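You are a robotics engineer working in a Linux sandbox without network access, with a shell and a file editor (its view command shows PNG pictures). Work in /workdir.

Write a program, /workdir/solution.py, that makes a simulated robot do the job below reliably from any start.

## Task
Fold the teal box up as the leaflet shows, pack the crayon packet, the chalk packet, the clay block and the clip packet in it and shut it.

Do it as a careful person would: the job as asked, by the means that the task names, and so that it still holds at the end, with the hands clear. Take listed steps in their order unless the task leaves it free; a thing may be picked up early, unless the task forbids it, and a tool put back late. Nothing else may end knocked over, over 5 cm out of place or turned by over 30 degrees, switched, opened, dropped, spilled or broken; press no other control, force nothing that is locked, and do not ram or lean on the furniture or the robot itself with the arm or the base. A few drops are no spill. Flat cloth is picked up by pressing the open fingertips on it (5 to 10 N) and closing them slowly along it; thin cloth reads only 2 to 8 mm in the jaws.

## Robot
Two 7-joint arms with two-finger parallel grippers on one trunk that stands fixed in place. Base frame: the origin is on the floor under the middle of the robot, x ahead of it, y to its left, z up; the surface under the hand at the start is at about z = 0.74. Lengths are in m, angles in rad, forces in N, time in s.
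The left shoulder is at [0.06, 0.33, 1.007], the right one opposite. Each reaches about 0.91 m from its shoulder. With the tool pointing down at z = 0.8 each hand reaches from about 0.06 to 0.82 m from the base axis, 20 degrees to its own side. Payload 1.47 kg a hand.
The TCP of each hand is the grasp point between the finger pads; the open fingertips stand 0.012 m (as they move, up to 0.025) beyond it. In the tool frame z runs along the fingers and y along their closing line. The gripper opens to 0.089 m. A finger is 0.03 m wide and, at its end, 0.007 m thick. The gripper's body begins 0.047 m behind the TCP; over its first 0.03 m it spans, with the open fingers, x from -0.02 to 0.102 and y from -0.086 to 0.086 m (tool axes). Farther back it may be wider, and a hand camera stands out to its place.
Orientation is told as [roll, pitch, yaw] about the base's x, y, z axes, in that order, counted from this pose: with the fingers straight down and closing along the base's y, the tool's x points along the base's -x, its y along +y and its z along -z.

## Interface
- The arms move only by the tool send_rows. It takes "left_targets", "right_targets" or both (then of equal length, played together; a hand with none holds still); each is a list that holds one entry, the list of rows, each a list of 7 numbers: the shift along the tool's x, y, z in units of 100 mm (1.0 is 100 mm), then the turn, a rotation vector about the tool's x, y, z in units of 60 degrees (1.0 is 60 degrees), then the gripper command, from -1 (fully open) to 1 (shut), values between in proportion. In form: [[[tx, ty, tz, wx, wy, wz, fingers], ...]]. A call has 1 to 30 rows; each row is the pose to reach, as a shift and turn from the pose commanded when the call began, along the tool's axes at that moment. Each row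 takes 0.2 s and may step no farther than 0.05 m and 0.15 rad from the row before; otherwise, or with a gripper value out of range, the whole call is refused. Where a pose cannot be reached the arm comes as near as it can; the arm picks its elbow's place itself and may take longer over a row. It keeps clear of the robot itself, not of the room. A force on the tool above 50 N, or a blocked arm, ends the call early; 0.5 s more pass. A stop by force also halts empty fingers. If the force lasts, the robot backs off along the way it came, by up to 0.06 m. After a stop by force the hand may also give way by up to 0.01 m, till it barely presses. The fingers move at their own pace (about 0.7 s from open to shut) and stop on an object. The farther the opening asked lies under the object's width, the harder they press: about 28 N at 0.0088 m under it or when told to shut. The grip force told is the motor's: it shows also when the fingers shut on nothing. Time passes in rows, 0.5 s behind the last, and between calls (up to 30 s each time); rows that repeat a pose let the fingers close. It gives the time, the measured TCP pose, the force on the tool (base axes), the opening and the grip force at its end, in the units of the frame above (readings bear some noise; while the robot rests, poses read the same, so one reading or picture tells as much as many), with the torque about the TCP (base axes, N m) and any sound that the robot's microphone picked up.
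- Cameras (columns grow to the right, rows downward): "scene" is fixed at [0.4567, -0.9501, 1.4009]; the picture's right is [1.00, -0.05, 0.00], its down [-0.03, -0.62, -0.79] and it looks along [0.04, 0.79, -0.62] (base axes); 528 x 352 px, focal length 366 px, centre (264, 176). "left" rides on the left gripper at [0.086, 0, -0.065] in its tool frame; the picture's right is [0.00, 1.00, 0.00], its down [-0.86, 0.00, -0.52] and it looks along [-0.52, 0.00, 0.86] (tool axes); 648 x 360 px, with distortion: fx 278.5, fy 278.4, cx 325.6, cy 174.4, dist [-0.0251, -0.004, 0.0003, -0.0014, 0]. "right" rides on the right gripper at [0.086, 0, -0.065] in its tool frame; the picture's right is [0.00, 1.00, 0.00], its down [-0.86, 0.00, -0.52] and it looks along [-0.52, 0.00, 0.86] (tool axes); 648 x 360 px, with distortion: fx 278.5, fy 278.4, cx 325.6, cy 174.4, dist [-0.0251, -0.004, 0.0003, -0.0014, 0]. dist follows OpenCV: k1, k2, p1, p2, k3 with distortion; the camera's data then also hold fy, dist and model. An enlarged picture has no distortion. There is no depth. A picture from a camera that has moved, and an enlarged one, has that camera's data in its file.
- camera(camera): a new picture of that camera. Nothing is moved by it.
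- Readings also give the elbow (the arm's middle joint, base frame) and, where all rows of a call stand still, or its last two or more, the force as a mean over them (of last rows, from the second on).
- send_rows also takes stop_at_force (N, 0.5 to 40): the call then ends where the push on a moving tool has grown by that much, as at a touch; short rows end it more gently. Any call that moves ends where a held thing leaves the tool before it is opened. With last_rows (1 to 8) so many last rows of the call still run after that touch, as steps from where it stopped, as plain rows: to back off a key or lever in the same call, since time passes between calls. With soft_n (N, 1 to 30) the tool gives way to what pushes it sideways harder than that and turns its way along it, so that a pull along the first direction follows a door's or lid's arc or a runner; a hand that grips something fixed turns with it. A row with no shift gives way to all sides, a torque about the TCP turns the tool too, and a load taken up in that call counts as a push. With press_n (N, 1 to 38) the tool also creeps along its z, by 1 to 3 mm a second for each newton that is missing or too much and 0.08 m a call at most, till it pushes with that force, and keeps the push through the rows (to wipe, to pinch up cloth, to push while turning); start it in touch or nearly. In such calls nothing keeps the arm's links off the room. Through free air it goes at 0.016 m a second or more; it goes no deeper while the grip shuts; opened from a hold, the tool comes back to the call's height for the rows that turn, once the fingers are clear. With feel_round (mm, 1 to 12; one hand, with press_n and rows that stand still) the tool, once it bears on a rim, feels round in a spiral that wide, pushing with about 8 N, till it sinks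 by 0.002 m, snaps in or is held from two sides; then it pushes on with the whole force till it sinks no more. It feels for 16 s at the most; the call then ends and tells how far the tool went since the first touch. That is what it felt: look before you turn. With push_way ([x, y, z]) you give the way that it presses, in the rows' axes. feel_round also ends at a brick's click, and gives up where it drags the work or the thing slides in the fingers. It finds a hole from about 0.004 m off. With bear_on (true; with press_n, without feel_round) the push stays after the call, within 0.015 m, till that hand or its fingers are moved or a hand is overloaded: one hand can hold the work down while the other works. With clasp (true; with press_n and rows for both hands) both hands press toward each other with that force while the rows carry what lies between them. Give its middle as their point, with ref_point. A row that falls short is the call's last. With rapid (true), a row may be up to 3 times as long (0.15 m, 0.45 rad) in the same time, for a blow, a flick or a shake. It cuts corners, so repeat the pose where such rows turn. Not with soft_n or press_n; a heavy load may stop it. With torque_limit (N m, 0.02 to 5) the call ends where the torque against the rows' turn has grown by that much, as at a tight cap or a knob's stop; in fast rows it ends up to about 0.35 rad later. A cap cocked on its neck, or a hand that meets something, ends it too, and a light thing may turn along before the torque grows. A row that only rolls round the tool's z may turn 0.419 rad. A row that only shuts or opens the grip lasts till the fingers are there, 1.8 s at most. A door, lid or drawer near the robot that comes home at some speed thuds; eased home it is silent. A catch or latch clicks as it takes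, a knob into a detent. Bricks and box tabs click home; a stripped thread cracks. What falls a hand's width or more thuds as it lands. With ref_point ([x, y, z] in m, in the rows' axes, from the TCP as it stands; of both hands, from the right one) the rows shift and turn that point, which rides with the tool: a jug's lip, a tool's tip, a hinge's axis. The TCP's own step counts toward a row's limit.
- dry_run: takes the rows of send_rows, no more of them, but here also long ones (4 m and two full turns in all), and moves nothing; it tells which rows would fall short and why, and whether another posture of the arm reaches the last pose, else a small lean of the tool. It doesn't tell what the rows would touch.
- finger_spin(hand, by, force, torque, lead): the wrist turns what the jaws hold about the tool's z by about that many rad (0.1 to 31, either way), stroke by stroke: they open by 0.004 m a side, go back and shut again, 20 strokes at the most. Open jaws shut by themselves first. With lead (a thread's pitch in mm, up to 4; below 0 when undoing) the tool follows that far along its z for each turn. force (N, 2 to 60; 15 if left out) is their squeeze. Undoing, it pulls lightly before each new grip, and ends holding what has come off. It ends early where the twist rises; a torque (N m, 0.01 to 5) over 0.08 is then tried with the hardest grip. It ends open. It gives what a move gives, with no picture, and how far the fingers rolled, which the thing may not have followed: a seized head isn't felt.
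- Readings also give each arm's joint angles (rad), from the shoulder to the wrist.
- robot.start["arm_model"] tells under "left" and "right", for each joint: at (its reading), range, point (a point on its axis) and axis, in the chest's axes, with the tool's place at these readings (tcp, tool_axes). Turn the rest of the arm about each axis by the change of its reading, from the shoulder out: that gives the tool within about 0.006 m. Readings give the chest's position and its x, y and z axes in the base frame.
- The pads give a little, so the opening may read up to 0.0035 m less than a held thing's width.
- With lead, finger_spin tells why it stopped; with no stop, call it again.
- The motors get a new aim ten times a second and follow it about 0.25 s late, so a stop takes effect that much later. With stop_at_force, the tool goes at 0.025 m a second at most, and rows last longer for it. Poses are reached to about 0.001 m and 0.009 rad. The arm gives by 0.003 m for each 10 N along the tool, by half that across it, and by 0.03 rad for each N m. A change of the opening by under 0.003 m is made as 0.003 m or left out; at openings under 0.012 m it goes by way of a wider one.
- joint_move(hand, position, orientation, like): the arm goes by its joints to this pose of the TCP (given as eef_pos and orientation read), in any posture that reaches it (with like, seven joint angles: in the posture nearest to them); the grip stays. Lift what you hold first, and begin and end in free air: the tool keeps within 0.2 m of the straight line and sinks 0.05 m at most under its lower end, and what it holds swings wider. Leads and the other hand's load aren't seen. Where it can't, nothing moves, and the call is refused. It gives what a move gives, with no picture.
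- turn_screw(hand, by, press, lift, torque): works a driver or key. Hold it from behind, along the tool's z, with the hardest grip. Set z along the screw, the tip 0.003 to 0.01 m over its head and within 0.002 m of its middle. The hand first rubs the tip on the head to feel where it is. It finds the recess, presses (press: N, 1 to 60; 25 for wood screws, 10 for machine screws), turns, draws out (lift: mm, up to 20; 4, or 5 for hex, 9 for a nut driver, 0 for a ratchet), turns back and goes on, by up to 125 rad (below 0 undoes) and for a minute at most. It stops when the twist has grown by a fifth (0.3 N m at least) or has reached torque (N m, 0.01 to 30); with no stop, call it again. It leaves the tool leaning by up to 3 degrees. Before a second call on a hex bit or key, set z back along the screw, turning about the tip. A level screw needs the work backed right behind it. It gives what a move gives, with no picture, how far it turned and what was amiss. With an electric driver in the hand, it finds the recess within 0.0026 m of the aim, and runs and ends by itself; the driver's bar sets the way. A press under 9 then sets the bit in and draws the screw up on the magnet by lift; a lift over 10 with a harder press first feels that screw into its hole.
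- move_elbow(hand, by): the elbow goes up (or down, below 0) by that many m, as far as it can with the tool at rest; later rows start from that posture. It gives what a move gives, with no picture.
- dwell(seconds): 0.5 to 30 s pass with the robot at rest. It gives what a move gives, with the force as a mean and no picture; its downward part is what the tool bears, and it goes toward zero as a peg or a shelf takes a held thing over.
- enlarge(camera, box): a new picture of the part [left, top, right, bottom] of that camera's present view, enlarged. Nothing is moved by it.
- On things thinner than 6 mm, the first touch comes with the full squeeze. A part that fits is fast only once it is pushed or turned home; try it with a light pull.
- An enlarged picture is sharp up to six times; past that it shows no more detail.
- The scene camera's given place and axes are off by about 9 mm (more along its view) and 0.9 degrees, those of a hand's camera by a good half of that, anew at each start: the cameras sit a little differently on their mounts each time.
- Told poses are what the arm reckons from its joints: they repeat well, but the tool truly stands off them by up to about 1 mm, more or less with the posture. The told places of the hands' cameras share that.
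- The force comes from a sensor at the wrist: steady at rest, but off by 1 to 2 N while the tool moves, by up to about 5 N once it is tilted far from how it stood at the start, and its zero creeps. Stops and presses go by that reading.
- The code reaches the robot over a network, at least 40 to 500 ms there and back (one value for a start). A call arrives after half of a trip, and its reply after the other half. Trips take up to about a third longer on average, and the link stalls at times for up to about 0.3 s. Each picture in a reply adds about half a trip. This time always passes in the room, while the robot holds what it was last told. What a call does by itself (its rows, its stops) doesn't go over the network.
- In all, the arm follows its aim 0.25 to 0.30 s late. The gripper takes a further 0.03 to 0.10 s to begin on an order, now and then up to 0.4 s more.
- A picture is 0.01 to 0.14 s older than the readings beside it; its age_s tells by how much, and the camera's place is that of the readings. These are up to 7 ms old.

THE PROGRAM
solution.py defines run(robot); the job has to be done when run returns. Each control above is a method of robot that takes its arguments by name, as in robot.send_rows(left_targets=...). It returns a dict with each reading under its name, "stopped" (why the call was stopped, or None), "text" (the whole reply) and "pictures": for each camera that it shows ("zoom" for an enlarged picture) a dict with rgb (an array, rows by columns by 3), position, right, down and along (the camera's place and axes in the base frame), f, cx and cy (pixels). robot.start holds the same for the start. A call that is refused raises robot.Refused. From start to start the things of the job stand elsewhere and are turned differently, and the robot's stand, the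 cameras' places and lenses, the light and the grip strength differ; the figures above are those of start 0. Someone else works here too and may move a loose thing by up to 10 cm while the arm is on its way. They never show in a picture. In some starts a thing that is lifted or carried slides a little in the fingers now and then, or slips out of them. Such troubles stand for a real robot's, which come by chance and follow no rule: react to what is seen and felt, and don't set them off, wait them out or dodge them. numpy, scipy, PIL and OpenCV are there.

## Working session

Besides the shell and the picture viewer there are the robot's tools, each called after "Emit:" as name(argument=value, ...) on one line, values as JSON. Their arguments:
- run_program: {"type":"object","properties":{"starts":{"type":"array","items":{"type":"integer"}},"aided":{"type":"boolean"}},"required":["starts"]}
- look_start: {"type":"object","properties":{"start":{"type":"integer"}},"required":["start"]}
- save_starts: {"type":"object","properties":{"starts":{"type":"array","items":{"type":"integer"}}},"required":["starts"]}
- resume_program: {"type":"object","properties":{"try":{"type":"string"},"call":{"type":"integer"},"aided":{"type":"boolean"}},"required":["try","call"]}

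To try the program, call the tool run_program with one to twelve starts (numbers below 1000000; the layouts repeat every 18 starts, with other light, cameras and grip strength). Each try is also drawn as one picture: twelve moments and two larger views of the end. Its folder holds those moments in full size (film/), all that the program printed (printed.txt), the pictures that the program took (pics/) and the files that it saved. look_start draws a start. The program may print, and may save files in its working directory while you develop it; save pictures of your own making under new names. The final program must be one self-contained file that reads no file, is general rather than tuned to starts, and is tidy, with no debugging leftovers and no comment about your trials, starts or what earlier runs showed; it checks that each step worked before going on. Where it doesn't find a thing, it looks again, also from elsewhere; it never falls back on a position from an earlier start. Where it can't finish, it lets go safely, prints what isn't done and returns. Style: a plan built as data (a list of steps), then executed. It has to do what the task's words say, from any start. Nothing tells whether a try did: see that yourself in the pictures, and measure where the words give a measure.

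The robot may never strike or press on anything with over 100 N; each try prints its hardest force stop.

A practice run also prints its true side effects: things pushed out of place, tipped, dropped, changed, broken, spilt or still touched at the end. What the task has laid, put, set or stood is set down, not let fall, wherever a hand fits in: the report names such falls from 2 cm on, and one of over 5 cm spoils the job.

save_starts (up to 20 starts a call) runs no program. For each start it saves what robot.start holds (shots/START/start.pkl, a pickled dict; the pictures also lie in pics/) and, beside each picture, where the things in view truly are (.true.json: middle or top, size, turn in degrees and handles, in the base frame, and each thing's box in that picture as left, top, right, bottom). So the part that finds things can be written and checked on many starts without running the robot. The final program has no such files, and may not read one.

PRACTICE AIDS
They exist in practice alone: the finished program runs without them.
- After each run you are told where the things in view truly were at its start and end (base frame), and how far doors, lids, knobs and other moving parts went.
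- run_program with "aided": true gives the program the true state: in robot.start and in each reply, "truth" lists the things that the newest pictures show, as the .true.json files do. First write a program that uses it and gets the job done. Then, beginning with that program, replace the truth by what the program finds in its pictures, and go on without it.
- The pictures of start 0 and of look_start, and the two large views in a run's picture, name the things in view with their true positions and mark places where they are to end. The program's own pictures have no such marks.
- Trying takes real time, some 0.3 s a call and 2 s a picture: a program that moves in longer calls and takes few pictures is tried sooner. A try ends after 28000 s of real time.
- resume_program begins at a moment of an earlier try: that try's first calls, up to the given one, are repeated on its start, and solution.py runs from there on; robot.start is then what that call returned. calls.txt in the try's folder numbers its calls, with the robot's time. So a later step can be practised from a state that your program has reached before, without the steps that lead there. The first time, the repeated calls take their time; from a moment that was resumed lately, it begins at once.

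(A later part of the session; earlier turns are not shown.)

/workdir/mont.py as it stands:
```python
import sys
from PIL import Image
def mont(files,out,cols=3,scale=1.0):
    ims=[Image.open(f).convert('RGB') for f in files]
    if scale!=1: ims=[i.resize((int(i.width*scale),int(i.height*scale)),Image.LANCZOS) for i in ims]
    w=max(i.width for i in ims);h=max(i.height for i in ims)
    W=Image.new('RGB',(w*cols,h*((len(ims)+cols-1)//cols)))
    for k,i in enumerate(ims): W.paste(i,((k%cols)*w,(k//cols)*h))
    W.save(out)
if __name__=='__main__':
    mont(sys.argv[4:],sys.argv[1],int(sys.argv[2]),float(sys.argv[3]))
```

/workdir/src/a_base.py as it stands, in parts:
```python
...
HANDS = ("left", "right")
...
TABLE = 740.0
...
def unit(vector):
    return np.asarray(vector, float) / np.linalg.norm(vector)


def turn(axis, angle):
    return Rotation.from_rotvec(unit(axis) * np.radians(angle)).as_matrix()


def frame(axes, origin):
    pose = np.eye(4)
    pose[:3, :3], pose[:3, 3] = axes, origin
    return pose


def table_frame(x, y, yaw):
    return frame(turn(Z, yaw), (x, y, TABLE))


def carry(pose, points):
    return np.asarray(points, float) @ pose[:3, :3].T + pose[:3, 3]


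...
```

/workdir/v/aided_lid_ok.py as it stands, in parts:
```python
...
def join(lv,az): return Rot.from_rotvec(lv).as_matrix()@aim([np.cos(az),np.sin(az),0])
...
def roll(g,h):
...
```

View /workdir/v/a.png

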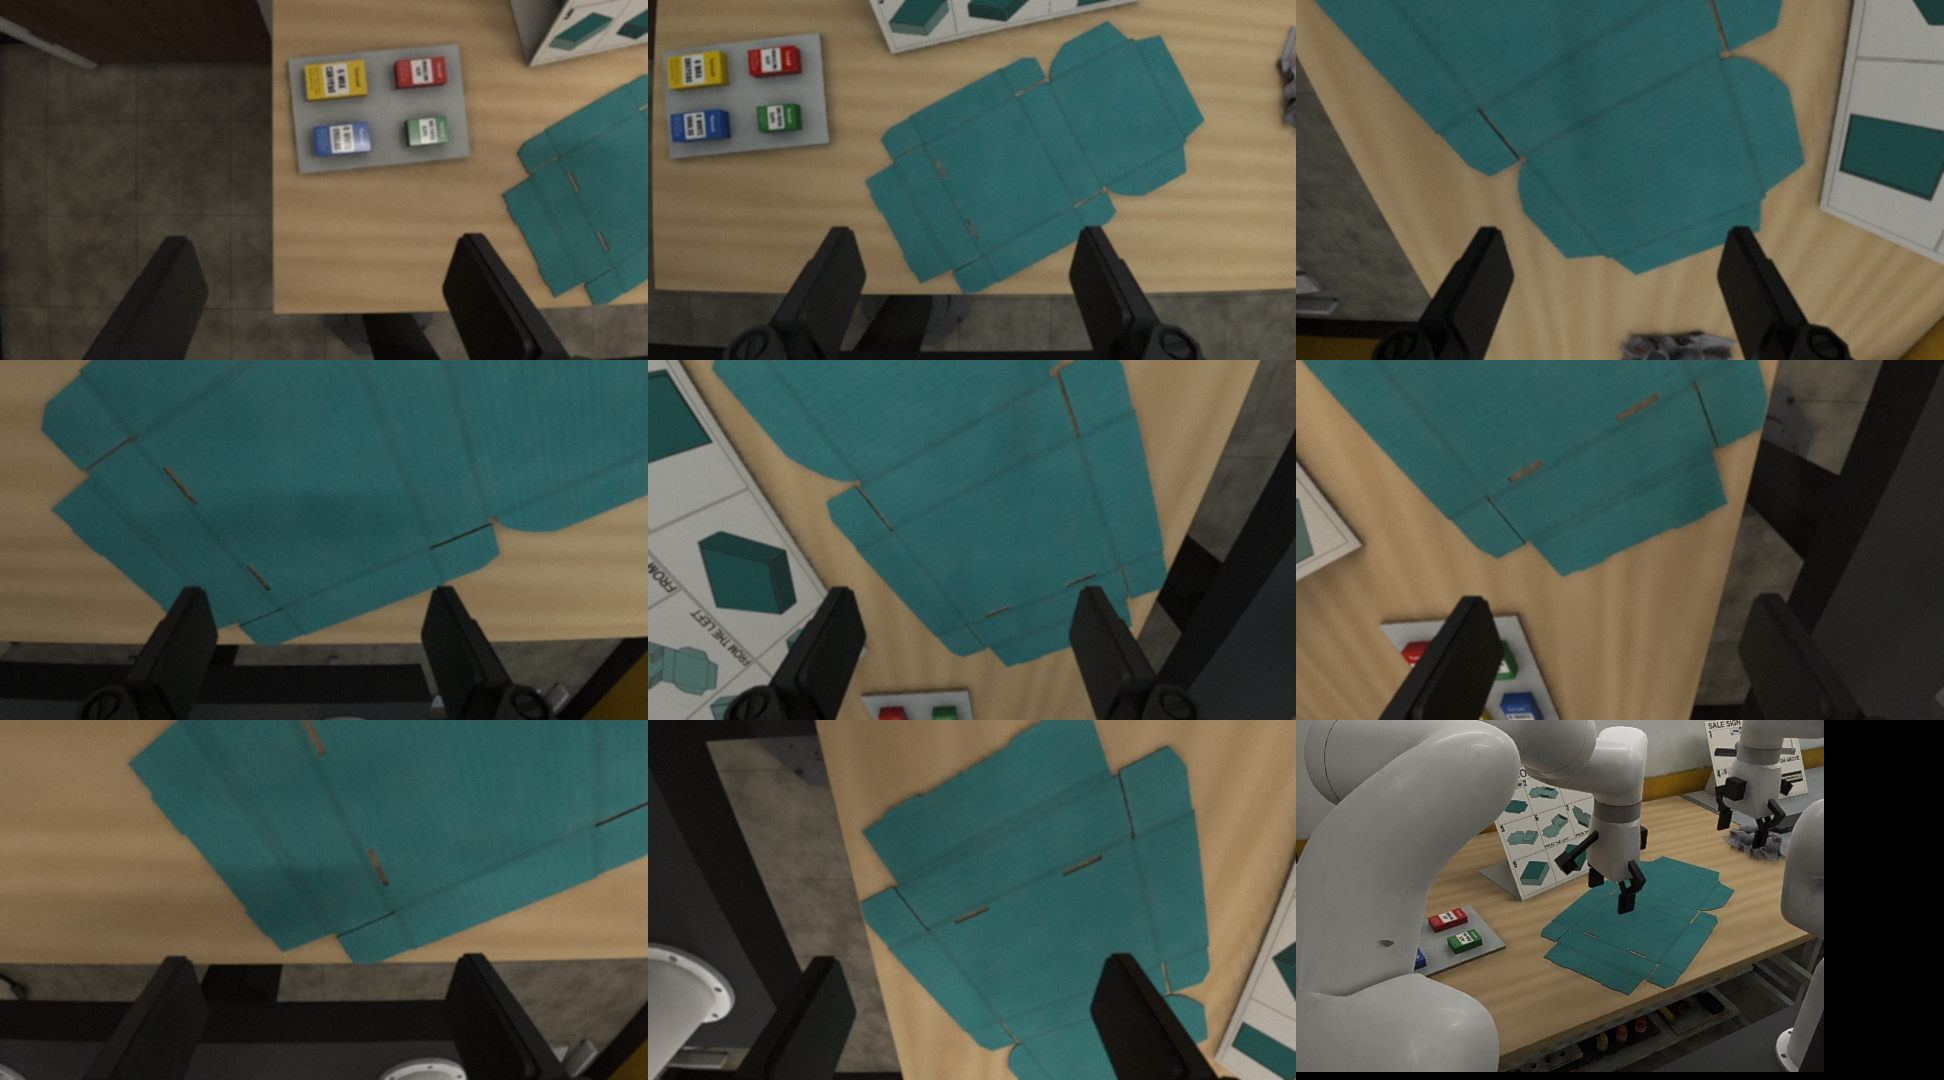

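View /workdir/v/b.png

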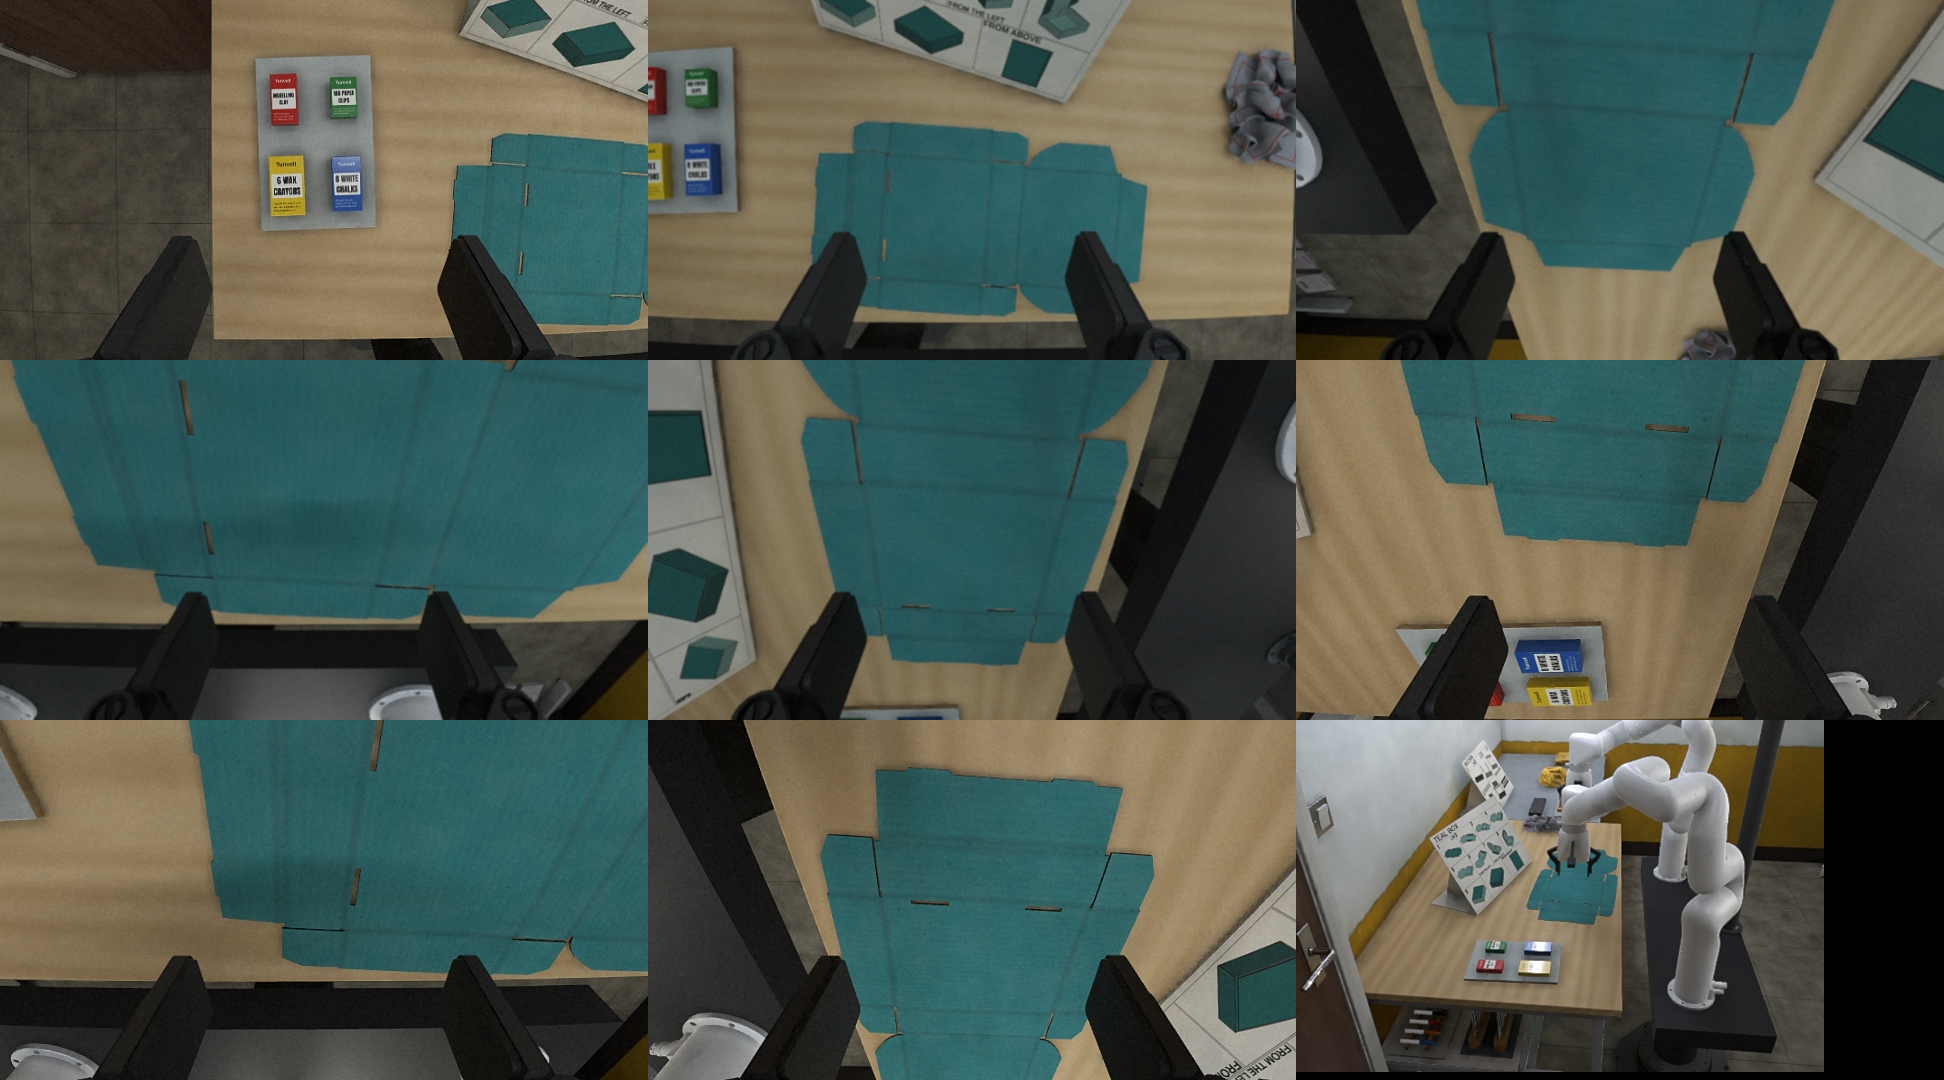

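```bash
cd /workdir; python3 - <<'E'
import pickle,json,numpy as np
sz={}
for s in range(18):
    st=pickle.load(open(f'shots/{s}/start.pkl','rb'))
    p=st['pictures']
    print(s,[(k,p[k].get('model'),p[k]['rgb'].shape[:2],round(p[k]['f']),np.round(p[k]['dist'][:2],3).tolist()) for k in('left','right')]) if s<4 else 0
    for c in('scene','left','right'):
        for t in json.load(open(f'shots/{s}/pics/000_{c}.true.json'))['things']:
            if 'size' in t: sz.setdefault(t['name'],set()).add(tuple(t['size']))
print(sz)
print(open('runs/041_start1/pics/004_left.json').read())
E
```

```text
0 [('left', 'radial', (360, 648), 278, [-0.025, -0.004]), ('right', 'radial', (360, 648), 278, [-0.025, -0.004])]
1 [('left', 'radial', (360, 648), 278, [-0.025, -0.004]), ('right', 'radial', (360, 648), 278, [-0.025, -0.004])]
2 [('left', 'radial', (360, 648), 278, [-0.025, -0.004]), ('right', 'radial', (360, 648), 278, [-0.025, -0.004])]
3 [('left', 'radial', (360, 648), 278, [-0.025, -0.004]), ('right', 'radial', (360, 648), 278, [-0.025, -0.004])]
{'teal box': {(0.203, 0.173, 0.003)}, 'crayon packet': {(0.052, 0.09, 0.016)}, 'teal box inside': {(0.176, 0.136)}, 'chalk packet': {(0.044, 0.082, 0.02)}, 'clay block': {(0.04, 0.075, 0.018)}, 'clip packet': {(0.04, 0.06, 0.018)}, 'order board': {(0.18, 0.27, 0.009)}, 'box leaflet': {(0.42, 0.193, 0.265)}}
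{"position": [0.5212, 0.2305, 1.1911], "right": [0.0021, -1.0, 0.0001], "down": [-1.0, -0.0021, 0.002], "along": [-0.002, -0.0002, -1.0], "f": 278.5, "cx": 325.6, "cy": 174.4, "fy": 278.4, "dist": [-0.0251, -0.004, 0.0003, -0.0014, 0], "model": "radial", "age_s": 0.043}
```

Emit:
save_starts(starts=[18,19,20,21,22,23,24,25,26,27,28,29,30,31,32,33,34,35])

```text
shots/18: start.pkl, pics/000_scene.true.json, pics/000_right.true.json, pics/000_left.true.json
shots/19: start.pkl, pics/000_scene.true.json, pics/000_right.true.json, pics/000_left.true.json
shots/20: start.pkl, pics/000_scene.true.json, pics/000_right.true.json, pics/000_left.true.json
shots/21: start.pkl, pics/000_scene.true.json, pics/000_right.true.json, pics/000_left.true.json
shots/22: start.pkl, pics/000_scene.true.json, pics/000_right.true.json, pics/000_left.true.json
shots/23: start.pkl, pics/000_scene.true.json, pics/000_right.true.json, pics/000_left.true.json
shots/24: start.pkl, pics/000_scene.true.json, pics/000_right.true.json, pics/000_left.true.json
shots/25: start.pkl, pics/000_scene.true.json, pics/000_right.true.json, pics/000_left.true.json
shots/26: start.pkl, pics/000_scene.true.json, pics/000_right.true.json, pics/000_left.true.json
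shots/27: start.pkl, pics/000_scene.true.json, pics/000_right.true.json, pics/000_left.true.json
shots/28: start.pkl, pics/000_scene.true.json, pics/000_right.true.json, pics/000_left.true.json
shots/29: start.pkl, pics/000_scene.true.json, pics/000_right.true.json, pics/000_left.true.json
shots/30: start.pkl, pics/000_scene.true.json, pics/000_right.true.json, pics/000_left.true.json
shots/31: start.pkl, pics/000_scene.true.json, pics/000_right.true.json, pics/000_left.true.json
shots/32: start.pkl, pics/000_scene.true.json, pics/000_right.true.json, pics/000_left.true.json
shots/33: start.pkl, pics/000_scene.true.json, pics/000_right.true.json, pics/000_left.true.json
shots/34: start.pkl, pics/000_scene.true.json, pics/000_right.true.json, pics/000_left.true.json
shots/35: start.pkl, pics/000_scene.true.json, pics/000_right.true.json, pics/000_left.true.json
```

```bash
cd /workdir; python3 mont.py v/a.png 6 0.5 $(for s in $(seq 18 35); do echo shots/$s/pics/000_right.png shots/$s/pics/000_left.png; done); python3 - <<'E'
import pickle,json,numpy as np,cv2
for s in list(range(36)):
    st=pickle.load(open(f'shots/{s}/start.pkl','rb')); out=''
    for c in('left','right'):
        im=cv2.GaussianBlur(st['pictures'][c]['rgb'],(0,0),1).astype(float); R,G,B=im.transpose(2,0,1); S=R+G+B+1
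        teal=(R<0.75*G)&(B>0.8*G)&(B<1.3*G)&(G>40); wood=(R>G)&(G>B)&(R-B>0.08*S)&(S>250)
        f=lambda m:np.median(im[m],0).astype(int).tolist() if m.sum()>500 else None
        out+=f' {c[0]} teal {f(teal)} wood {f(wood)}'
    if s%2==0 or s>17: print(s,out)
E
```

```text
0  l teal [59, 115, 111] wood [168, 140, 98] r teal [53, 104, 98] wood [159, 131, 89]
2  l teal [51, 100, 103] wood [144, 117, 89] r teal [50, 104, 110] wood [152, 131, 101]
4  l teal [57, 108, 105] wood [158, 127, 89] r teal [59, 119, 117] wood [173, 149, 105]
6  l teal [42, 94, 102] wood [131, 122, 95] r teal [46, 97, 101] wood [141, 121, 90]
8  l teal [45, 96, 97] wood [135, 118, 85] r teal [49, 99, 97] wood [151, 123, 86]
10  l teal [57, 113, 113] wood [159, 133, 97] r teal [49, 105, 108] wood [152, 133, 97]
12  l teal [35, 74, 75] wood [114, 95, 70] r teal [43, 94, 103] wood [146, 129, 102]
14  l teal [40, 82, 82] wood [121, 102, 74] r teal [44, 90, 89] wood [134, 113, 80]
16  l teal [65, 127, 121] wood [178, 150, 104] r teal [53, 114, 111] wood [160, 143, 101]
18  l teal [46, 95, 97] wood [130, 111, 83] r teal [45, 95, 96] wood [136, 118, 86]
19  l teal [46, 100, 106] wood [140, 124, 97] r teal [45, 100, 108] wood [138, 125, 97]
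20  l teal [50, 103, 101] wood [132, 114, 82] r teal [56, 111, 111] wood [153, 127, 92]
21  l teal [51, 106, 113] wood [139, 121, 94] r teal [57, 119, 124] wood [170, 147, 111]
22  l teal [54, 108, 109] wood [150, 126, 92] r teal [52, 107, 108] wood [158, 135, 98]
23  l teal [45, 96, 103] wood [140, 124, 97] r teal [40, 86, 91] wood [137, 121, 91]
24  l teal [44, 94, 94] wood [131, 115, 84] r teal [50, 103, 99] wood [142, 120, 83]
25  l teal [53, 110, 109] wood [134, 115, 83] r teal [55, 115, 116] wood [159, 138, 101]
26  l teal [47, 97, 99] wood [146, 123, 91] r teal [47, 100, 104] wood [137, 117, 87]
27  l teal [48, 95, 91] wood [151, 124, 87] r teal [52, 103, 99] wood [156, 128, 89]
28  l teal [44, 90, 93] wood [127, 109, 82] r teal [43, 100, 105] wood [135, 125, 94]
29  l teal [39, 80, 82] wood [125, 102, 76] r teal [44, 92, 96] wood [143, 121, 91]
30  l teal [57, 111, 107] wood [151, 126, 87] r teal [65, 130, 124] wood [181, 155, 108]
31  l teal [42, 89, 93] wood [132, 113, 86] r teal [48, 99, 103] wood [149, 126, 96]
32  l teal [52, 104, 106] wood [160, 133, 99] r teal [38, 85, 88] wood [125, 109, 81]
33  l teal [44, 93, 99] wood [134, 115, 90] r teal [42, 91, 99] wood [134, 115, 91]
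34  l teal [54, 99, 94] wood [150, 116, 81] r teal [47, 89, 89] wood [134, 104, 75]
35  l teal [40, 82, 79] wood [123, 102, 71] r teal [50, 103, 101] wood [161, 137, 96]
```

View /workdir/v/a.png

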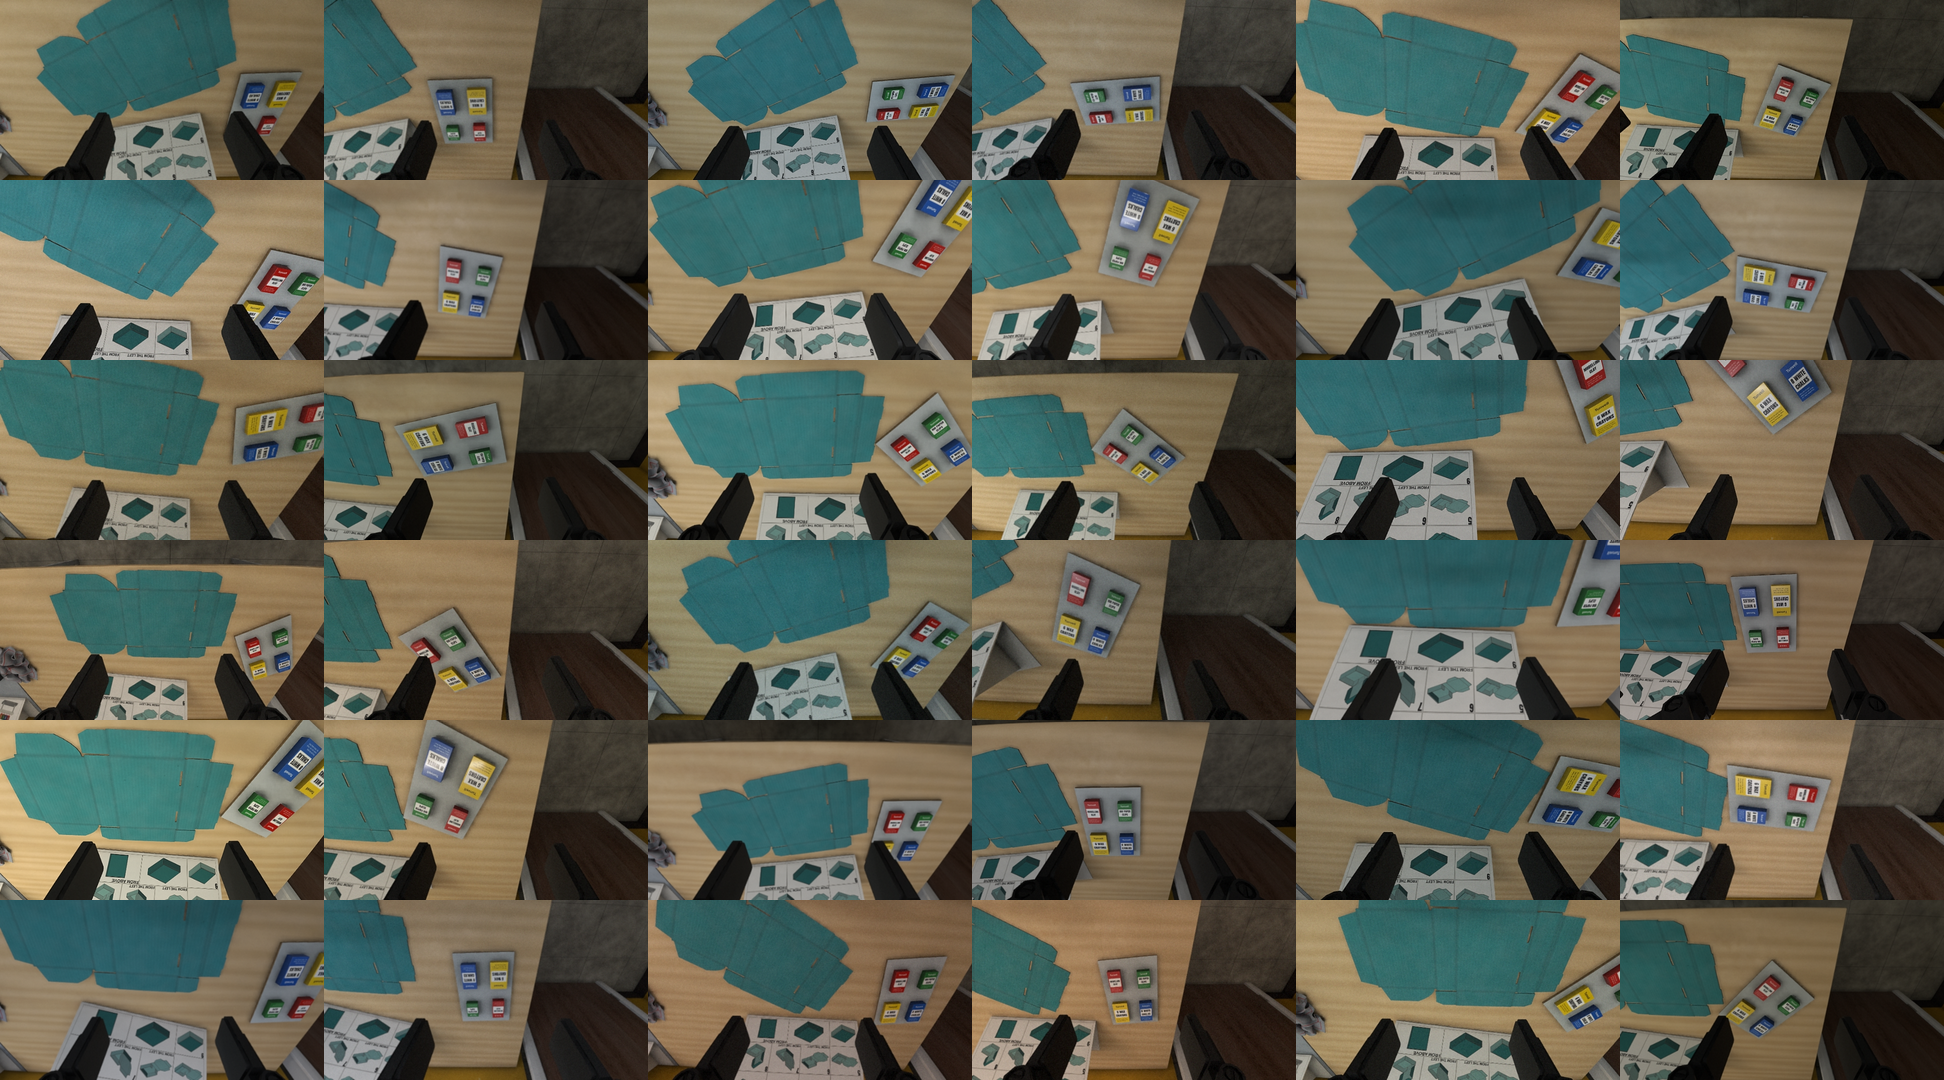

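```bash
cd /workdir; cat > src/b_vision.py <<'E'
# ---------------------------------------------------------------- the box as hinged panels

CARD = 3.0


class Panel:
    """A convex piece of card, described where it lies in the flat blank."""

    def __init__(self, outline, parent=None, hinge=(0, 0), outward=U):
        self.parent, self.outward = parent, outward
        self.hinge = np.array([*hinge, CARD / 2])
        self.corners = cv2.convexHull(np.float32(outline))[:, 0].astype(float)
        self.length = max((self.corners - hinge) @ outward[:2])
        faces, limits, samples = [Z, -Z], [CARD, 0.0], []
        for first, second in zip(self.corners, np.roll(self.corners, -1, axis=0)):
            along = np.append(unit(second - first), 0)
            faces.append(np.cross(along, Z))
            limits.append(faces[-1][:2] @ first)
            count = int(np.linalg.norm(second - first) / 5)
            for part in (np.arange(count) + 0.5) / max(count, 1):
                for height, cap in ((CARD, Z), (0.0, -Z)):
                    samples.append([np.append(first + part * (second - first), height), along, faces[-1], cap])
        self.faces, self.limits, self.samples = np.array(faces), np.array(limits), np.array(samples)

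    def bent(self, angle):
        axes = turn(np.cross(self.outward, Z), angle)
        return frame(axes, self.hinge - axes @ self.hinge)

    def is_hit(self, eye, rays):
        slope = rays @ self.faces.T
        distance = (self.limits - self.faces @ eye) / np.where(slope == 0, 1e-12, slope)
        return np.where(slope < 0, distance, 0).max(axis=1) < np.where(slope < 0, np.inf, distance).min(axis=1)


def make_panels():
    def strip(*half):
        return [(sign * u, v) for u, v in half for sign in (1, -1)]

    panels = {
        "base": Panel(strip((101.5, 86.5), (101.5, -86.5))),
        "front wall": Panel(strip((101.5, 86.5), (101.5, 139.6)), "base", (0, 86.5), V),
        "wall top": Panel(strip((99.5, 139.6), (99.5, 146.6)), "front wall", (0, 139.6), V),
        "inner wall": Panel(strip((99.5, 146.6), (96.5, 196.5)), "wall top", (0, 146.6), V),
        "back wall": Panel(strip((101.5, -86.5), (101.5, -139.6)), "base", (0, -86.5), -V),
        "lid": Panel(strip((97, -139.6), (97, -302)), "back wall", (0, -139.6), -V),
        "flap": Panel(strip((91, -302), (79, -346)), "lid", (0, -302), -V),
    }
    wing = [(97, -147), (106, -149), (116, -155), (129, -170), (140, -196), (140, -278), (97, -295)]
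    ear = [(104.5, 83.2), (152, 83.2), (152, 121.7), (142, 141.7), (104.5, 141.7)]
    for side, su in (("left", 1), ("right", -1)):
        wall = [(su * u, v) for u in (101.5, 154.5) for v in (83.2, -83.2)]
        panels[f"{side} side"] = Panel(wall, "base", (su * 101.5, 0), su * U)
        panels[f"{side} wing"] = Panel([(su * u, v) for u, v in wing], "lid", (su * 97, -220), su * U)
        for end, sv in (("front", 1), ("back", -1)):
            panels[f"{side} {end} ear"] = Panel([(su * u, sv * v) for u, v in ear], f"{side} side",
                                                (su * 101.5, sv * 83.2), sv * V)
    return panels


PANELS = make_panels()


class Box:
    """Where the box lies (x, y, yaw) and how far each panel is folded."""

    def __init__(self, place, angles=None):
        self.place = np.array(place, float)
        self.angles = dict(angles or dict.fromkeys(PANELS, 0.0))

    @property
    def pose(self):
        return table_frame(*self.place)

    def panel_poses(self):
        poses = {None: self.pose}
        for name, panel in PANELS.items():
            poses[name] = poses[panel.parent] @ panel.bent(self.angles[name])
        return poses

    def covers(self, view, pixels):
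        rays, poses = view.rays(pixels), self.panel_poses()
        covered = np.zeros(len(rays), bool)
        for name, panel in PANELS.items():
            inverse = np.linalg.inv(poses[name])
            covered |= panel.is_hit(carry(inverse, view.pose[:3, 3]), rays @ inverse[:3, :3].T)
        return covered

    def silhouette(self, view):
        """Points on the box's outline in the picture: (panel, flat point, pixel, outward normal)."""
        poses, found = self.panel_poses(), []
        for index, (name, panel) in enumerate(PANELS.items()):
            point, along, face, cap = panel.samples.transpose(1, 0, 2)
            sight = carry(np.linalg.inv(poses[name]), view.pose[:3, 3]) - point
            pixel, ahead, beyond = (view.project(carry(poses[name], point + step)) for step in (0, along, face + cap))
            keep = ((sight * face).sum(1) * (sight * cap).sum(1) < 0) & view.shows(pixel, 5)
            normal = (ahead - pixel)[keep] @ [[0, 1], [-1, 0]]
            normal *= np.sign((normal * (beyond - pixel)[keep]).sum(1, keepdims=True))
            normal /= np.linalg.norm(normal, axis=1, keepdims=True) + 1e-12
            found.append((np.full(keep.sum(), index), point[keep], pixel[keep], normal))
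        index, point, pixel, normal = (np.concatenate(part) for part in zip(*found))
        free = ~self.covers(view, pixel + 0.5 * normal) & ~self.covers(view, pixel + 5 * normal)
        return index[free], point[free], pixel[free], normal[free]


# ---------------------------------------------------------------- pictures

class View:
    """A hand camera's picture, freed of distortion. `mount` corrects the camera's told place."""

    def __init__(self, picture, mount):
        self.focal = np.array([picture["f"], picture.get("fy", picture["f"])])
        self.centre = np.array([picture["cx"], picture["cy"]])
        lens = np.array([[self.focal[0], 0, self.centre[0]], [0, self.focal[1], self.centre[1]], [0, 0, 1]])
        rgb = cv2.undistort(np.ascontiguousarray(picture["rgb"][..., :3]), lens,
                            np.array(picture.get("dist", np.zeros(5)), float))
        self.rgb = cv2.GaussianBlur(np.float32(rgb), (0, 0), 0.8)
        axes = Rotation.from_matrix(np.column_stack([picture[key] for key in ("right", "down", "along")]))
        self.told = frame(axes.as_matrix(), 1000 * np.array(picture["position"]))
        self.mount = mount
        red, green, blue = self.rgb.transpose(2, 0, 1)
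        self.tint = (green + blue) / 2 - red
        self.teal = (red < 0.75 * green - 3) & (blue > 0.8 * green) & (blue < 1.3 * green)
        self.wood = (red > green) & (red < 1.45 * green) & (blue < 0.87 * green) & (blue > 0.5 * green) & (green > 55)
        self.dark = self.rgb.max(axis=2) < 55

    @property
    def pose(self):
        return self.told @ frame(Rotation.from_rotvec(self.mount[3:], degrees=True).as_matrix(), self.mount[:3])

    def project(self, points):
        local = carry(np.linalg.inv(self.pose), points)
        return self.centre + self.focal * local[..., :2] / np.maximum(local[..., 2:], 1e-3)

    def rays(self, pixels):
        return np.column_stack([(pixels - self.centre) / self.focal, np.ones(len(pixels))]) @ self.pose[:3, :3].T

    def on_level(self, pixels, height):
        rays, eye = self.rays(pixels), self.pose[:3, 3]
        return eye + rays * ((height - eye[2]) / np.minimum(rays[:, 2], -0.05))[:, None]

    def shows(self, pixels, margin=0):
        return ((pixels >= margin) & (pixels <= np.array(self.teal.shape[::-1]) - 1 - margin)).all(axis=-1)

    @staticmethod
    def read(layer, pixels):
        return ndimage.map_coordinates(np.float32(layer), [pixels[..., 1], pixels[..., 0]], order=1)

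    def grid(self, step):
        rows, columns = np.mgrid[step // 2:self.teal.shape[0]:step, step // 2:self.teal.shape[1]:step]
        return np.column_stack([columns.ravel(), rows.ravel()]), rows.shape


def largest_patch(mask):
    labels, count = ndimage.label(mask)
    return labels == 1 + np.argmax(np.bincount(labels.ravel())[1:]) if count else mask


def find_edges(view, pixel, normal, reach):
    """How far along each normal the card ends and the table begins; NaN where that is not seen."""
    steps, half = np.arange(-reach - 3, reach + 3.1, 0.5), 6
    line = pixel[:, None] + steps[:, None] * normal[:, None]
    tint, teal, wood = (view.read(layer, line) for layer in (view.tint, view.teal, view.wood))
    valid = (teal[:, :-2 * half] > 0.9) & (wood[:, 2 * half:] > 0.9)
    drop = (tint[:, half - 2:-half - 2] - tint[:, half + 2:tint.shape[1] - half + 2]) * valid
    best = np.argmax(drop / (1 + np.abs(steps[half:-half]) / (2 * reach)), axis=1)
    window = np.take_along_axis(tint, best[:, None] + np.arange(2 * half + 1), axis=1)
    share = (window - window[:, -1:]) / np.maximum(window[:, :1] - window[:, -1:], 1)
    return np.where(drop.max(axis=1) > 15, steps[best] + 0.5 * (share.sum(axis=1) - 0.5), np.nan)


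def fit_box(box, views, doubt, reaches=(10, 5, 3), mounts=(), slack=20.0):
    """Lays the box's outline on the edges in the views, and returns the box that fits.

    `doubt` names the angles that may be off, and by how much; `slack` does so for the place.
    The `mounts` given are corrected along the way.
    """
    names = list(doubt)
    prior = np.concatenate([box.place, [box.angles[name] for name in names], np.zeros(6 * len(mounts))])
    spread = np.concatenate([[slack, slack, slack / 4], list(doubt.values()), ([6] * 3 + [0.7] * 3) * len(mounts)])

    def unpack(values):
        for index, mount in enumerate(mounts):
            mount[:] = values[3 + len(names):][6 * index:6 * index + 6]
        return Box(values[:3], {**box.angles, **dict(zip(names, values[3:]))})

    def misses(values, edges):
        poses = unpack(values).panel_poses()
        stack = np.array([poses[name] for name in PANELS])
        gaps = []
        for view, index, point, seen, normal in edges:
            placed = np.einsum("nij,nj->ni", stack[index, :3, :3], point) + stack[index, :3, 3]
            gaps.append(((view.project(placed) - seen) * normal).sum(axis=1))
        return np.concatenate(gaps)

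    values = np.concatenate([prior[:3 + len(names)], *mounts])
    for reach in reaches:
        edges = []
        for view in views:
            index, point, pixel, normal = unpack(values).silhouette(view)
            offset = find_edges(view, pixel, normal, reach)
            seen = np.isfinite(offset)
            edges.append((view, index[seen], point[seen], (pixel + offset[:, None] * normal)[seen], normal[seen]))
        gaps = misses(values, edges)
        slopes = np.column_stack([(misses(values + 0.01 * step, edges) - gaps) / 0.01 for step in np.eye(len(values))])
        for scale in (reach, reach / 2, reach / 3, reach / 4):
            weights = 0.3 / (1 + (gaps / scale) ** 2)
            firmness = slopes.T @ (weights[:, None] * slopes) + np.diag(spread ** -2.0)
            values = values - np.linalg.solve(firmness, slopes.T @ (weights * gaps) + (values - prior) / spread ** 2)
            gaps = misses(values, edges)
    fitted = unpack(values)
    fitted.error = dict(zip(["x", "y", "yaw"] + names, np.sqrt(np.diag(np.linalg.inv(firmness)))))
    fitted.gaps, fitted.edges = gaps, edges
    return fitted


def mismatch(box, view):
    """The area in mm2 where the picture shows table in place of the box, or more card beside it."""
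    pixels, shape = view.grid(4)
    covered = box.covers(view, pixels).reshape(shape)
    teal, wood = (layer[pixels[:, 1], pixels[:, 0]].reshape(shape) for layer in (view.teal, view.wood))
    joined = ndimage.binary_propagation(teal & covered, mask=teal)
    wrong = ndimage.binary_opening((covered & wood) | (joined & ~covered), np.ones((2, 2)))
    depth = carry(np.linalg.inv(view.pose), view.on_level(pixels[wrong.ravel()], TABLE))[:, 2]
    return ((4 * np.minimum(depth, 450) / view.focal[0]) ** 2).sum()


def search_box(angles, view, yaws):
    """The place at which a box folded like this best covers the largest teal patch of a view from above."""
    pixels, shape = view.grid(8)
    patch = largest_patch(ndimage.binary_opening(view.teal, iterations=2))[pixels[:, 1], pixels[:, 0]]
    if patch.sum() < 30:
        return None
    known = patch | view.wood[pixels[:, 1], pixels[:, 0]]
    ground = view.on_level(pixels, TABLE)[:, :2]
    trials = []
    for yaw in yaws:
        box = Box([*ground[patch].mean(axis=0), yaw], angles)
        for _ in range(4):
            covered = box.covers(view, pixels) & known
            overlap = (covered & patch).sum() / (covered | patch).sum()
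            trials.append((overlap, Box(box.place, angles)))
            box.place[:2] += ground[patch].mean(axis=0) - ground[covered].mean(axis=0) if covered.any() else 0
    return max(trials, key=lambda trial: trial[0])[1]
E
cat > vt.py <<'E'
import json,glob,numpy as np,cv2,time,sys
exec(open('/workdir/src/a_base.py').read()); exec(open('/workdir/src/b_vision.py').read())
np.set_printoptions(precision=2,suppress=True,linewidth=200)
def pic(f):
    p=json.load(open(f[:-4]+'.json')); p['rgb']=cv2.imread(f)[...,::-1].copy(); return p
def draw(box,view,scale=1):
    im=np.uint8(np.clip(view.rgb*1.3,0,255))[...,::-1].copy(); im=cv2.resize(im,None,fx=scale,fy=scale)
    i,pt,px,n=box.silhouette(view); off=find_edges(view,px,n,3)
    for p,o in zip(px,off): cv2.circle(im,tuple(int(x) for x in ((p+.5)*scale-.5)*8),8,(0,255,255) if np.isfinite(o) else (255,0,255),-1,cv2.LINE_AA,3)
    return im
E
cat > t1.py <<'E'
from vt import *
TR={1:(495,-277,28),3:(457,-299,-32),11:(490,-276,0),13:(571,-254,11),15:(421,-174,-4),8:(392,-173,8)}
res={}
for s in TR:
    M={h:np.zeros(6) for h in HANDS}
    fs=[f for f in sorted(glob.glob(f'runs/041_start{s}/pics/*.png')) if 'scene' not in f and '000_' not in f]
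    vs=[View(pic(f),M['left' if 'left' in f else 'right']) for f in fs]
    t=time.time(); b=search_box(None,vs[1],range(0,360,15)); t1=time.time()-t; p0=b.place.copy()
    b=fit_box(b,[vs[1]],{},reaches=(25,12,6,3),slack=50); p1=b.place.copy()
    t=time.time(); b=fit_box(b,vs,{},reaches=(20,10,5,3,3),mounts=list(M.values()))
    print(s,p0,p1,b.place,TR[s],'rms %.2f n %d'%(b.gaps.std(),len(b.gaps)),'t %.1f %.1f'%(t1,time.time()-t),M['left'],M['right'])
    print('    single',np.array([fit_box(b,[v],{}).place-b.place for v in vs]).round(1).tolist(),[round(mismatch(b,v)) for v in vs])
    k=0
    for v,idx,pt,seen,n in b.edges:
        g=b.gaps[k:k+len(idx)]; k+=len(idx); d=carry(np.linalg.inv(v.pose),carry(b.pose,pt))[:,2]/278
        res.setdefault('all',[]).append(np.column_stack([pt,-g*d]))
    if s==15: cv2.imwrite('v/a.png',np.vstack([np.hstack([draw(b,v) for v in vs[i:i+3]]) for i in(0,3,5)]))
np.save('v/res.npy',np.vstack(res['all']))
E
python3 t1.py
```

```text
1 [ 496.06 -269.2    30.  ] [ 497.95 -268.42   28.24] [ 494.74 -275.01   28.16] (495, -277, 28) rms 0.69 n 1399 t 0.6 0.3 [-0.23  2.65 10.22  0.35  0.5   0.39] [ 1.84  0.63 -5.58 -0.46  0.38 -0.  ]
    single [[0.2, 0.0, -0.3], [-0.3, 0.3, 0.0], [0.3, 0.2, -0.1], [-0.2, 0.2, 0.1], [0.2, -0.7, 0.1], [0.2, -0.1, -0.0], [-0.0, -0.1, 0.1], [0.0, 0.0, -0.0]] [0, 0, 0, 0, 0, 0, 52, 0]
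3 [ 452.79 -294.22  330.  ] [ 453.6  -295.94  328.1 ] [ 457.91 -298.67  327.59] (457, -299, -32) rms 0.85 n 1353 t 0.5 0.3 [-2.8  -0.98  8.25  0.41 -0.25  0.64] [-1.03 -4.77 -8.51  0.04  0.07  0.34]
    single [[0.1, -0.4, -0.1], [0.4, 1.2, 0.2], [-0.2, -0.0, 0.1], [0.5, -0.2, 0.0], [-0.4, 0.9, 0.1], [0.1, 0.0, 0.0], [0.6, -0.5, -0.0], [-0.5, -0.6, -0.2]] [0, 0, 0, 63, 0, 0, 0, 0]
11 [ 488.6  -268.41    0.  ] [ 491.6  -270.58   -0.68] [ 489.94 -274.28   -0.4 ] (490, -276, 0) rms 0.78 n 1295 t 0.6 0.3 [ 2.1   3.57 -5.69  0.49  0.06  0.28] [-0.12 -2.9  -6.63 -0.42  0.23 -0.13]
    single [[0.2, 0.0, -0.1], [-0.2, 0.3, 0.1], [0.2, -0.6, -0.0], [0.5, 0.2, -0.1], [-0.5, -0.2, 0.1], [-0.2, 0.2, -0.0], [0.2, 0.1, -0.1], [-0.1, -0.1, -0.0]] [0, 0, 0, 0, 0, 0, 0, 0]
13 [ 565.08 -254.77   15.  ] [ 568.85 -256.25   11.35] [ 571.82 -253.13   11.22] (571, -254, 11) rms 0.87 n 1429 t 0.6 0.3 [ 0.27  0.25 -2.44  0.15  0.13 -0.25] [-0.16 -6.27  4.72 -0.23 -0.04  0.15]
    single [[-0.1, 0.3, -0.0], [-0.0, 0.1, -0.0], [0.2, -1.4, -0.1], [0.3, -0.3, 0.1], [0.3, -1.9, -0.0], [-0.5, 1.2, -0.0], [0.3, 0.4, 0.1], [-0.1, 0.3, -0.1]] [0, 0, 0, 0, 0, 0, 60, 0]
15 [ 423.69 -160.84    0.  ] [ 424.78 -167.36   -3.73] [ 420.88 -174.1    -3.81] (421, -174, -4) rms 0.96 n 1277 t 0.5 0.3 [-0.37 -0.34  9.33 -0.57  0.52 -0.16] [ 3.89 -1.37 -7.09 -0.72  0.36 -0.11]
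    single [[0.4, -0.1, 0.0], [-0.0, -0.3, 0.1], [0.3, -2.3, -0.1], [0.6, -0.1, -0.2], [0.4, -1.0, -0.2], [-1.0, 1.6, 0.0], [-0.4, 0.2, -0.2], [-0.3, 0.4, -0.0]] [0, 0, 0, 0, 0, 0, 0, 0]
8 [ 411.03 -179.28    0.  ] [ 399.74 -173.11    7.61] [ 392.59 -171.53    7.69] (392, -173, 8) rms 0.88 n 1285 t 0.6 0.3 [ 3.48 -2.79  4.4  -0.25 -0.35  0.37] [ 1.14  1.92 -1.13 -0.56 -0.37 -0.18]
    single [[-0.5, 2.1, 0.4], [-0.1, 0.2, 0.2], [-0.1, -1.7, -0.1], [0.1, -0.4, 0.0], [-0.0, -1.8, -0.0], [-0.2, 1.0, 0.0], [0.3, 0.6, 0.1], [0.2, 0.5, -0.0]] [0, 0, 0, 0, 0, 0, 0, 0]
```

```bash
cd /workdir; cat > t2.py <<'E'
from vt import *
r=np.load('v/res.npy')
for name,p in PANELS.items():
    for a,b in zip(p.corners,np.roll(p.corners,-1,0)):
        d=unit(b-a); q=r[:,:2]-a; t=q@d; m=(np.abs(q@[d[1],-d[0]])<0.01)&(t>0)&(t<np.linalg.norm(b-a))
        if m.sum()>25:
            L=np.linalg.norm(b-a); k=max(1,min(8,int(L/18)))
            f=lambda z:' '.join('%5.1f'%np.median(r[mm,3]) if (mm:=m&(r[:,2]==z)&(t*k//L==i)).sum()>3 else '   - ' for i in range(k))
            print('%-16s'%name,a,b,m.sum(),'top',f(3),'| bot',f(0))
E
python3 t2.py
```

```text
wall top         [-99.5 146.6] [-99.5 139.6] 29 top  -0.9 | bot    - 
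inner wall       [ 99.5 146.6] [ 96.5 196.5] 297 top  -0.8  -0.7 | bot  -1.0  -1.1
inner wall       [ 96.5 196.5] [-96.5 196.5] 1373 top   0.0   2.3   0.6  -0.0  -0.1   0.2   2.4  -0.0 | bot  -0.0   2.5   0.2  -0.3  -0.2   0.2   2.4   0.1
inner wall       [-96.5 196.5] [-99.5 146.6] 337 top  -0.7  -0.7 | bot  -1.3  -1.3
lid              [ -97.  -139.6] [ -97. -302.] 29 top  -0.1    -     -     -     -     -     -   -0.2 | bot    -     -     -     -     -     -     -     - 
lid              [  97. -302.] [  97.  -139.6] 26 top  -0.2    -     -     -     -     -     -   -0.0 | bot    -     -     -     -     -     -     -     - 
flap             [ -91. -302.] [ -79. -346.] 109 top   0.4   0.4 | bot    -     - 
flap             [ -79. -346.] [  79. -346.] 397 top   0.2   0.1   0.1   0.0   0.1   0.0   0.0  -0.1 | bot    -     -     -     -     -     -     -     - 
flap             [  79. -346.] [  91. -302.] 117 top   0.6   0.5 | bot    -     - 
left side        [154.5 -83.2] [154.5  83.2] 786 top  -0.5  -0.3  -0.3  -0.3  -0.3  -0.3  -0.2  -0.3 | bot  -0.3  -0.2  -0.3  -0.3  -0.3  -0.3  -0.3  -0.5
left wing        [  97. -295.] [ 140. -278.] 115 top   0.0  -0.1 | bot    -     - 
left wing        [ 140. -278.] [ 140. -196.] 256 top   0.6   0.7   0.7   0.7 | bot    -     -     -     - 
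left wing        [ 140. -196.] [ 129. -170.] 105 top   0.1 | bot   0.1
left wing        [ 129. -170.] [ 116. -155.] 66 top  -1.0 | bot  -0.7
left wing        [ 116. -155.] [ 106. -149.] 36 top  -0.2 | bot  -0.3
left front ear   [152.   83.2] [152.  121.7] 188 top   0.1   0.2 | bot   0.3   0.0
left front ear   [152.  121.7] [142.  141.7] 113 top   0.3 | bot   0.6
left front ear   [142.  141.7] [104.5 141.7] 216 top   0.3   0.3 | bot  -0.0  -0.0
left back ear    [ 104.5 -141.7] [ 142.  -141.7] 142 top   0.6   0.6 | bot   1.4   1.5
left back ear    [ 142.  -141.7] [ 152.  -121.7] 78 top   0.3 | bot    - 
left back ear    [ 152.  -121.7] [152.  -83.2] 130 top  -0.1  -0.1 | bot    -     - 
right side       [-154.5   83.2] [-154.5  -83.2] 1131 top  -0.3  -0.2  -0.3  -0.3  -0.3  -0.3  -0.3  -0.4 | bot  -0.3  -0.3  -0.3  -0.3  -0.3  -0.3    -     - 
right wing       [-106. -149.] [-116. -155.] 47 top  -0.0 | bot  -0.2
right wing       [-116. -155.] [-129. -170.] 87 top  -0.4 | bot  -0.6
right wing       [-129. -170.] [-140. -196.] 127 top   0.4 | bot   0.0
right wing       [-140. -196.] [-140. -278.] 306 top   0.9   0.8   0.8   0.6 | bot    -     -     -     - 
right wing       [-140. -278.] [ -97. -295.] 126 top  -0.1  -0.0 | bot    -     - 
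right front ear  [-104.5  141.7] [-142.   141.7] 249 top   0.4   0.4 | bot  -0.0   0.0
right front ear  [-142.   141.7] [-152.   121.7] 121 top   0.4 | bot   0.2
right front ear  [-152.   121.7] [-152.    83.2] 239 top   0.1   0.1 | bot    -    0.1
right back ear   [-152.   -83.2] [-152.  -121.7] 230 top  -0.0   0.0 | bot    -     - 
right back ear   [-152.  -121.7] [-142.  -141.7] 118 top   0.3 | bot    - 
right back ear   [-142.  -141.7] [-104.5 -141.7] 184 top   0.6   1.0 | bot   1.7   1.3
```

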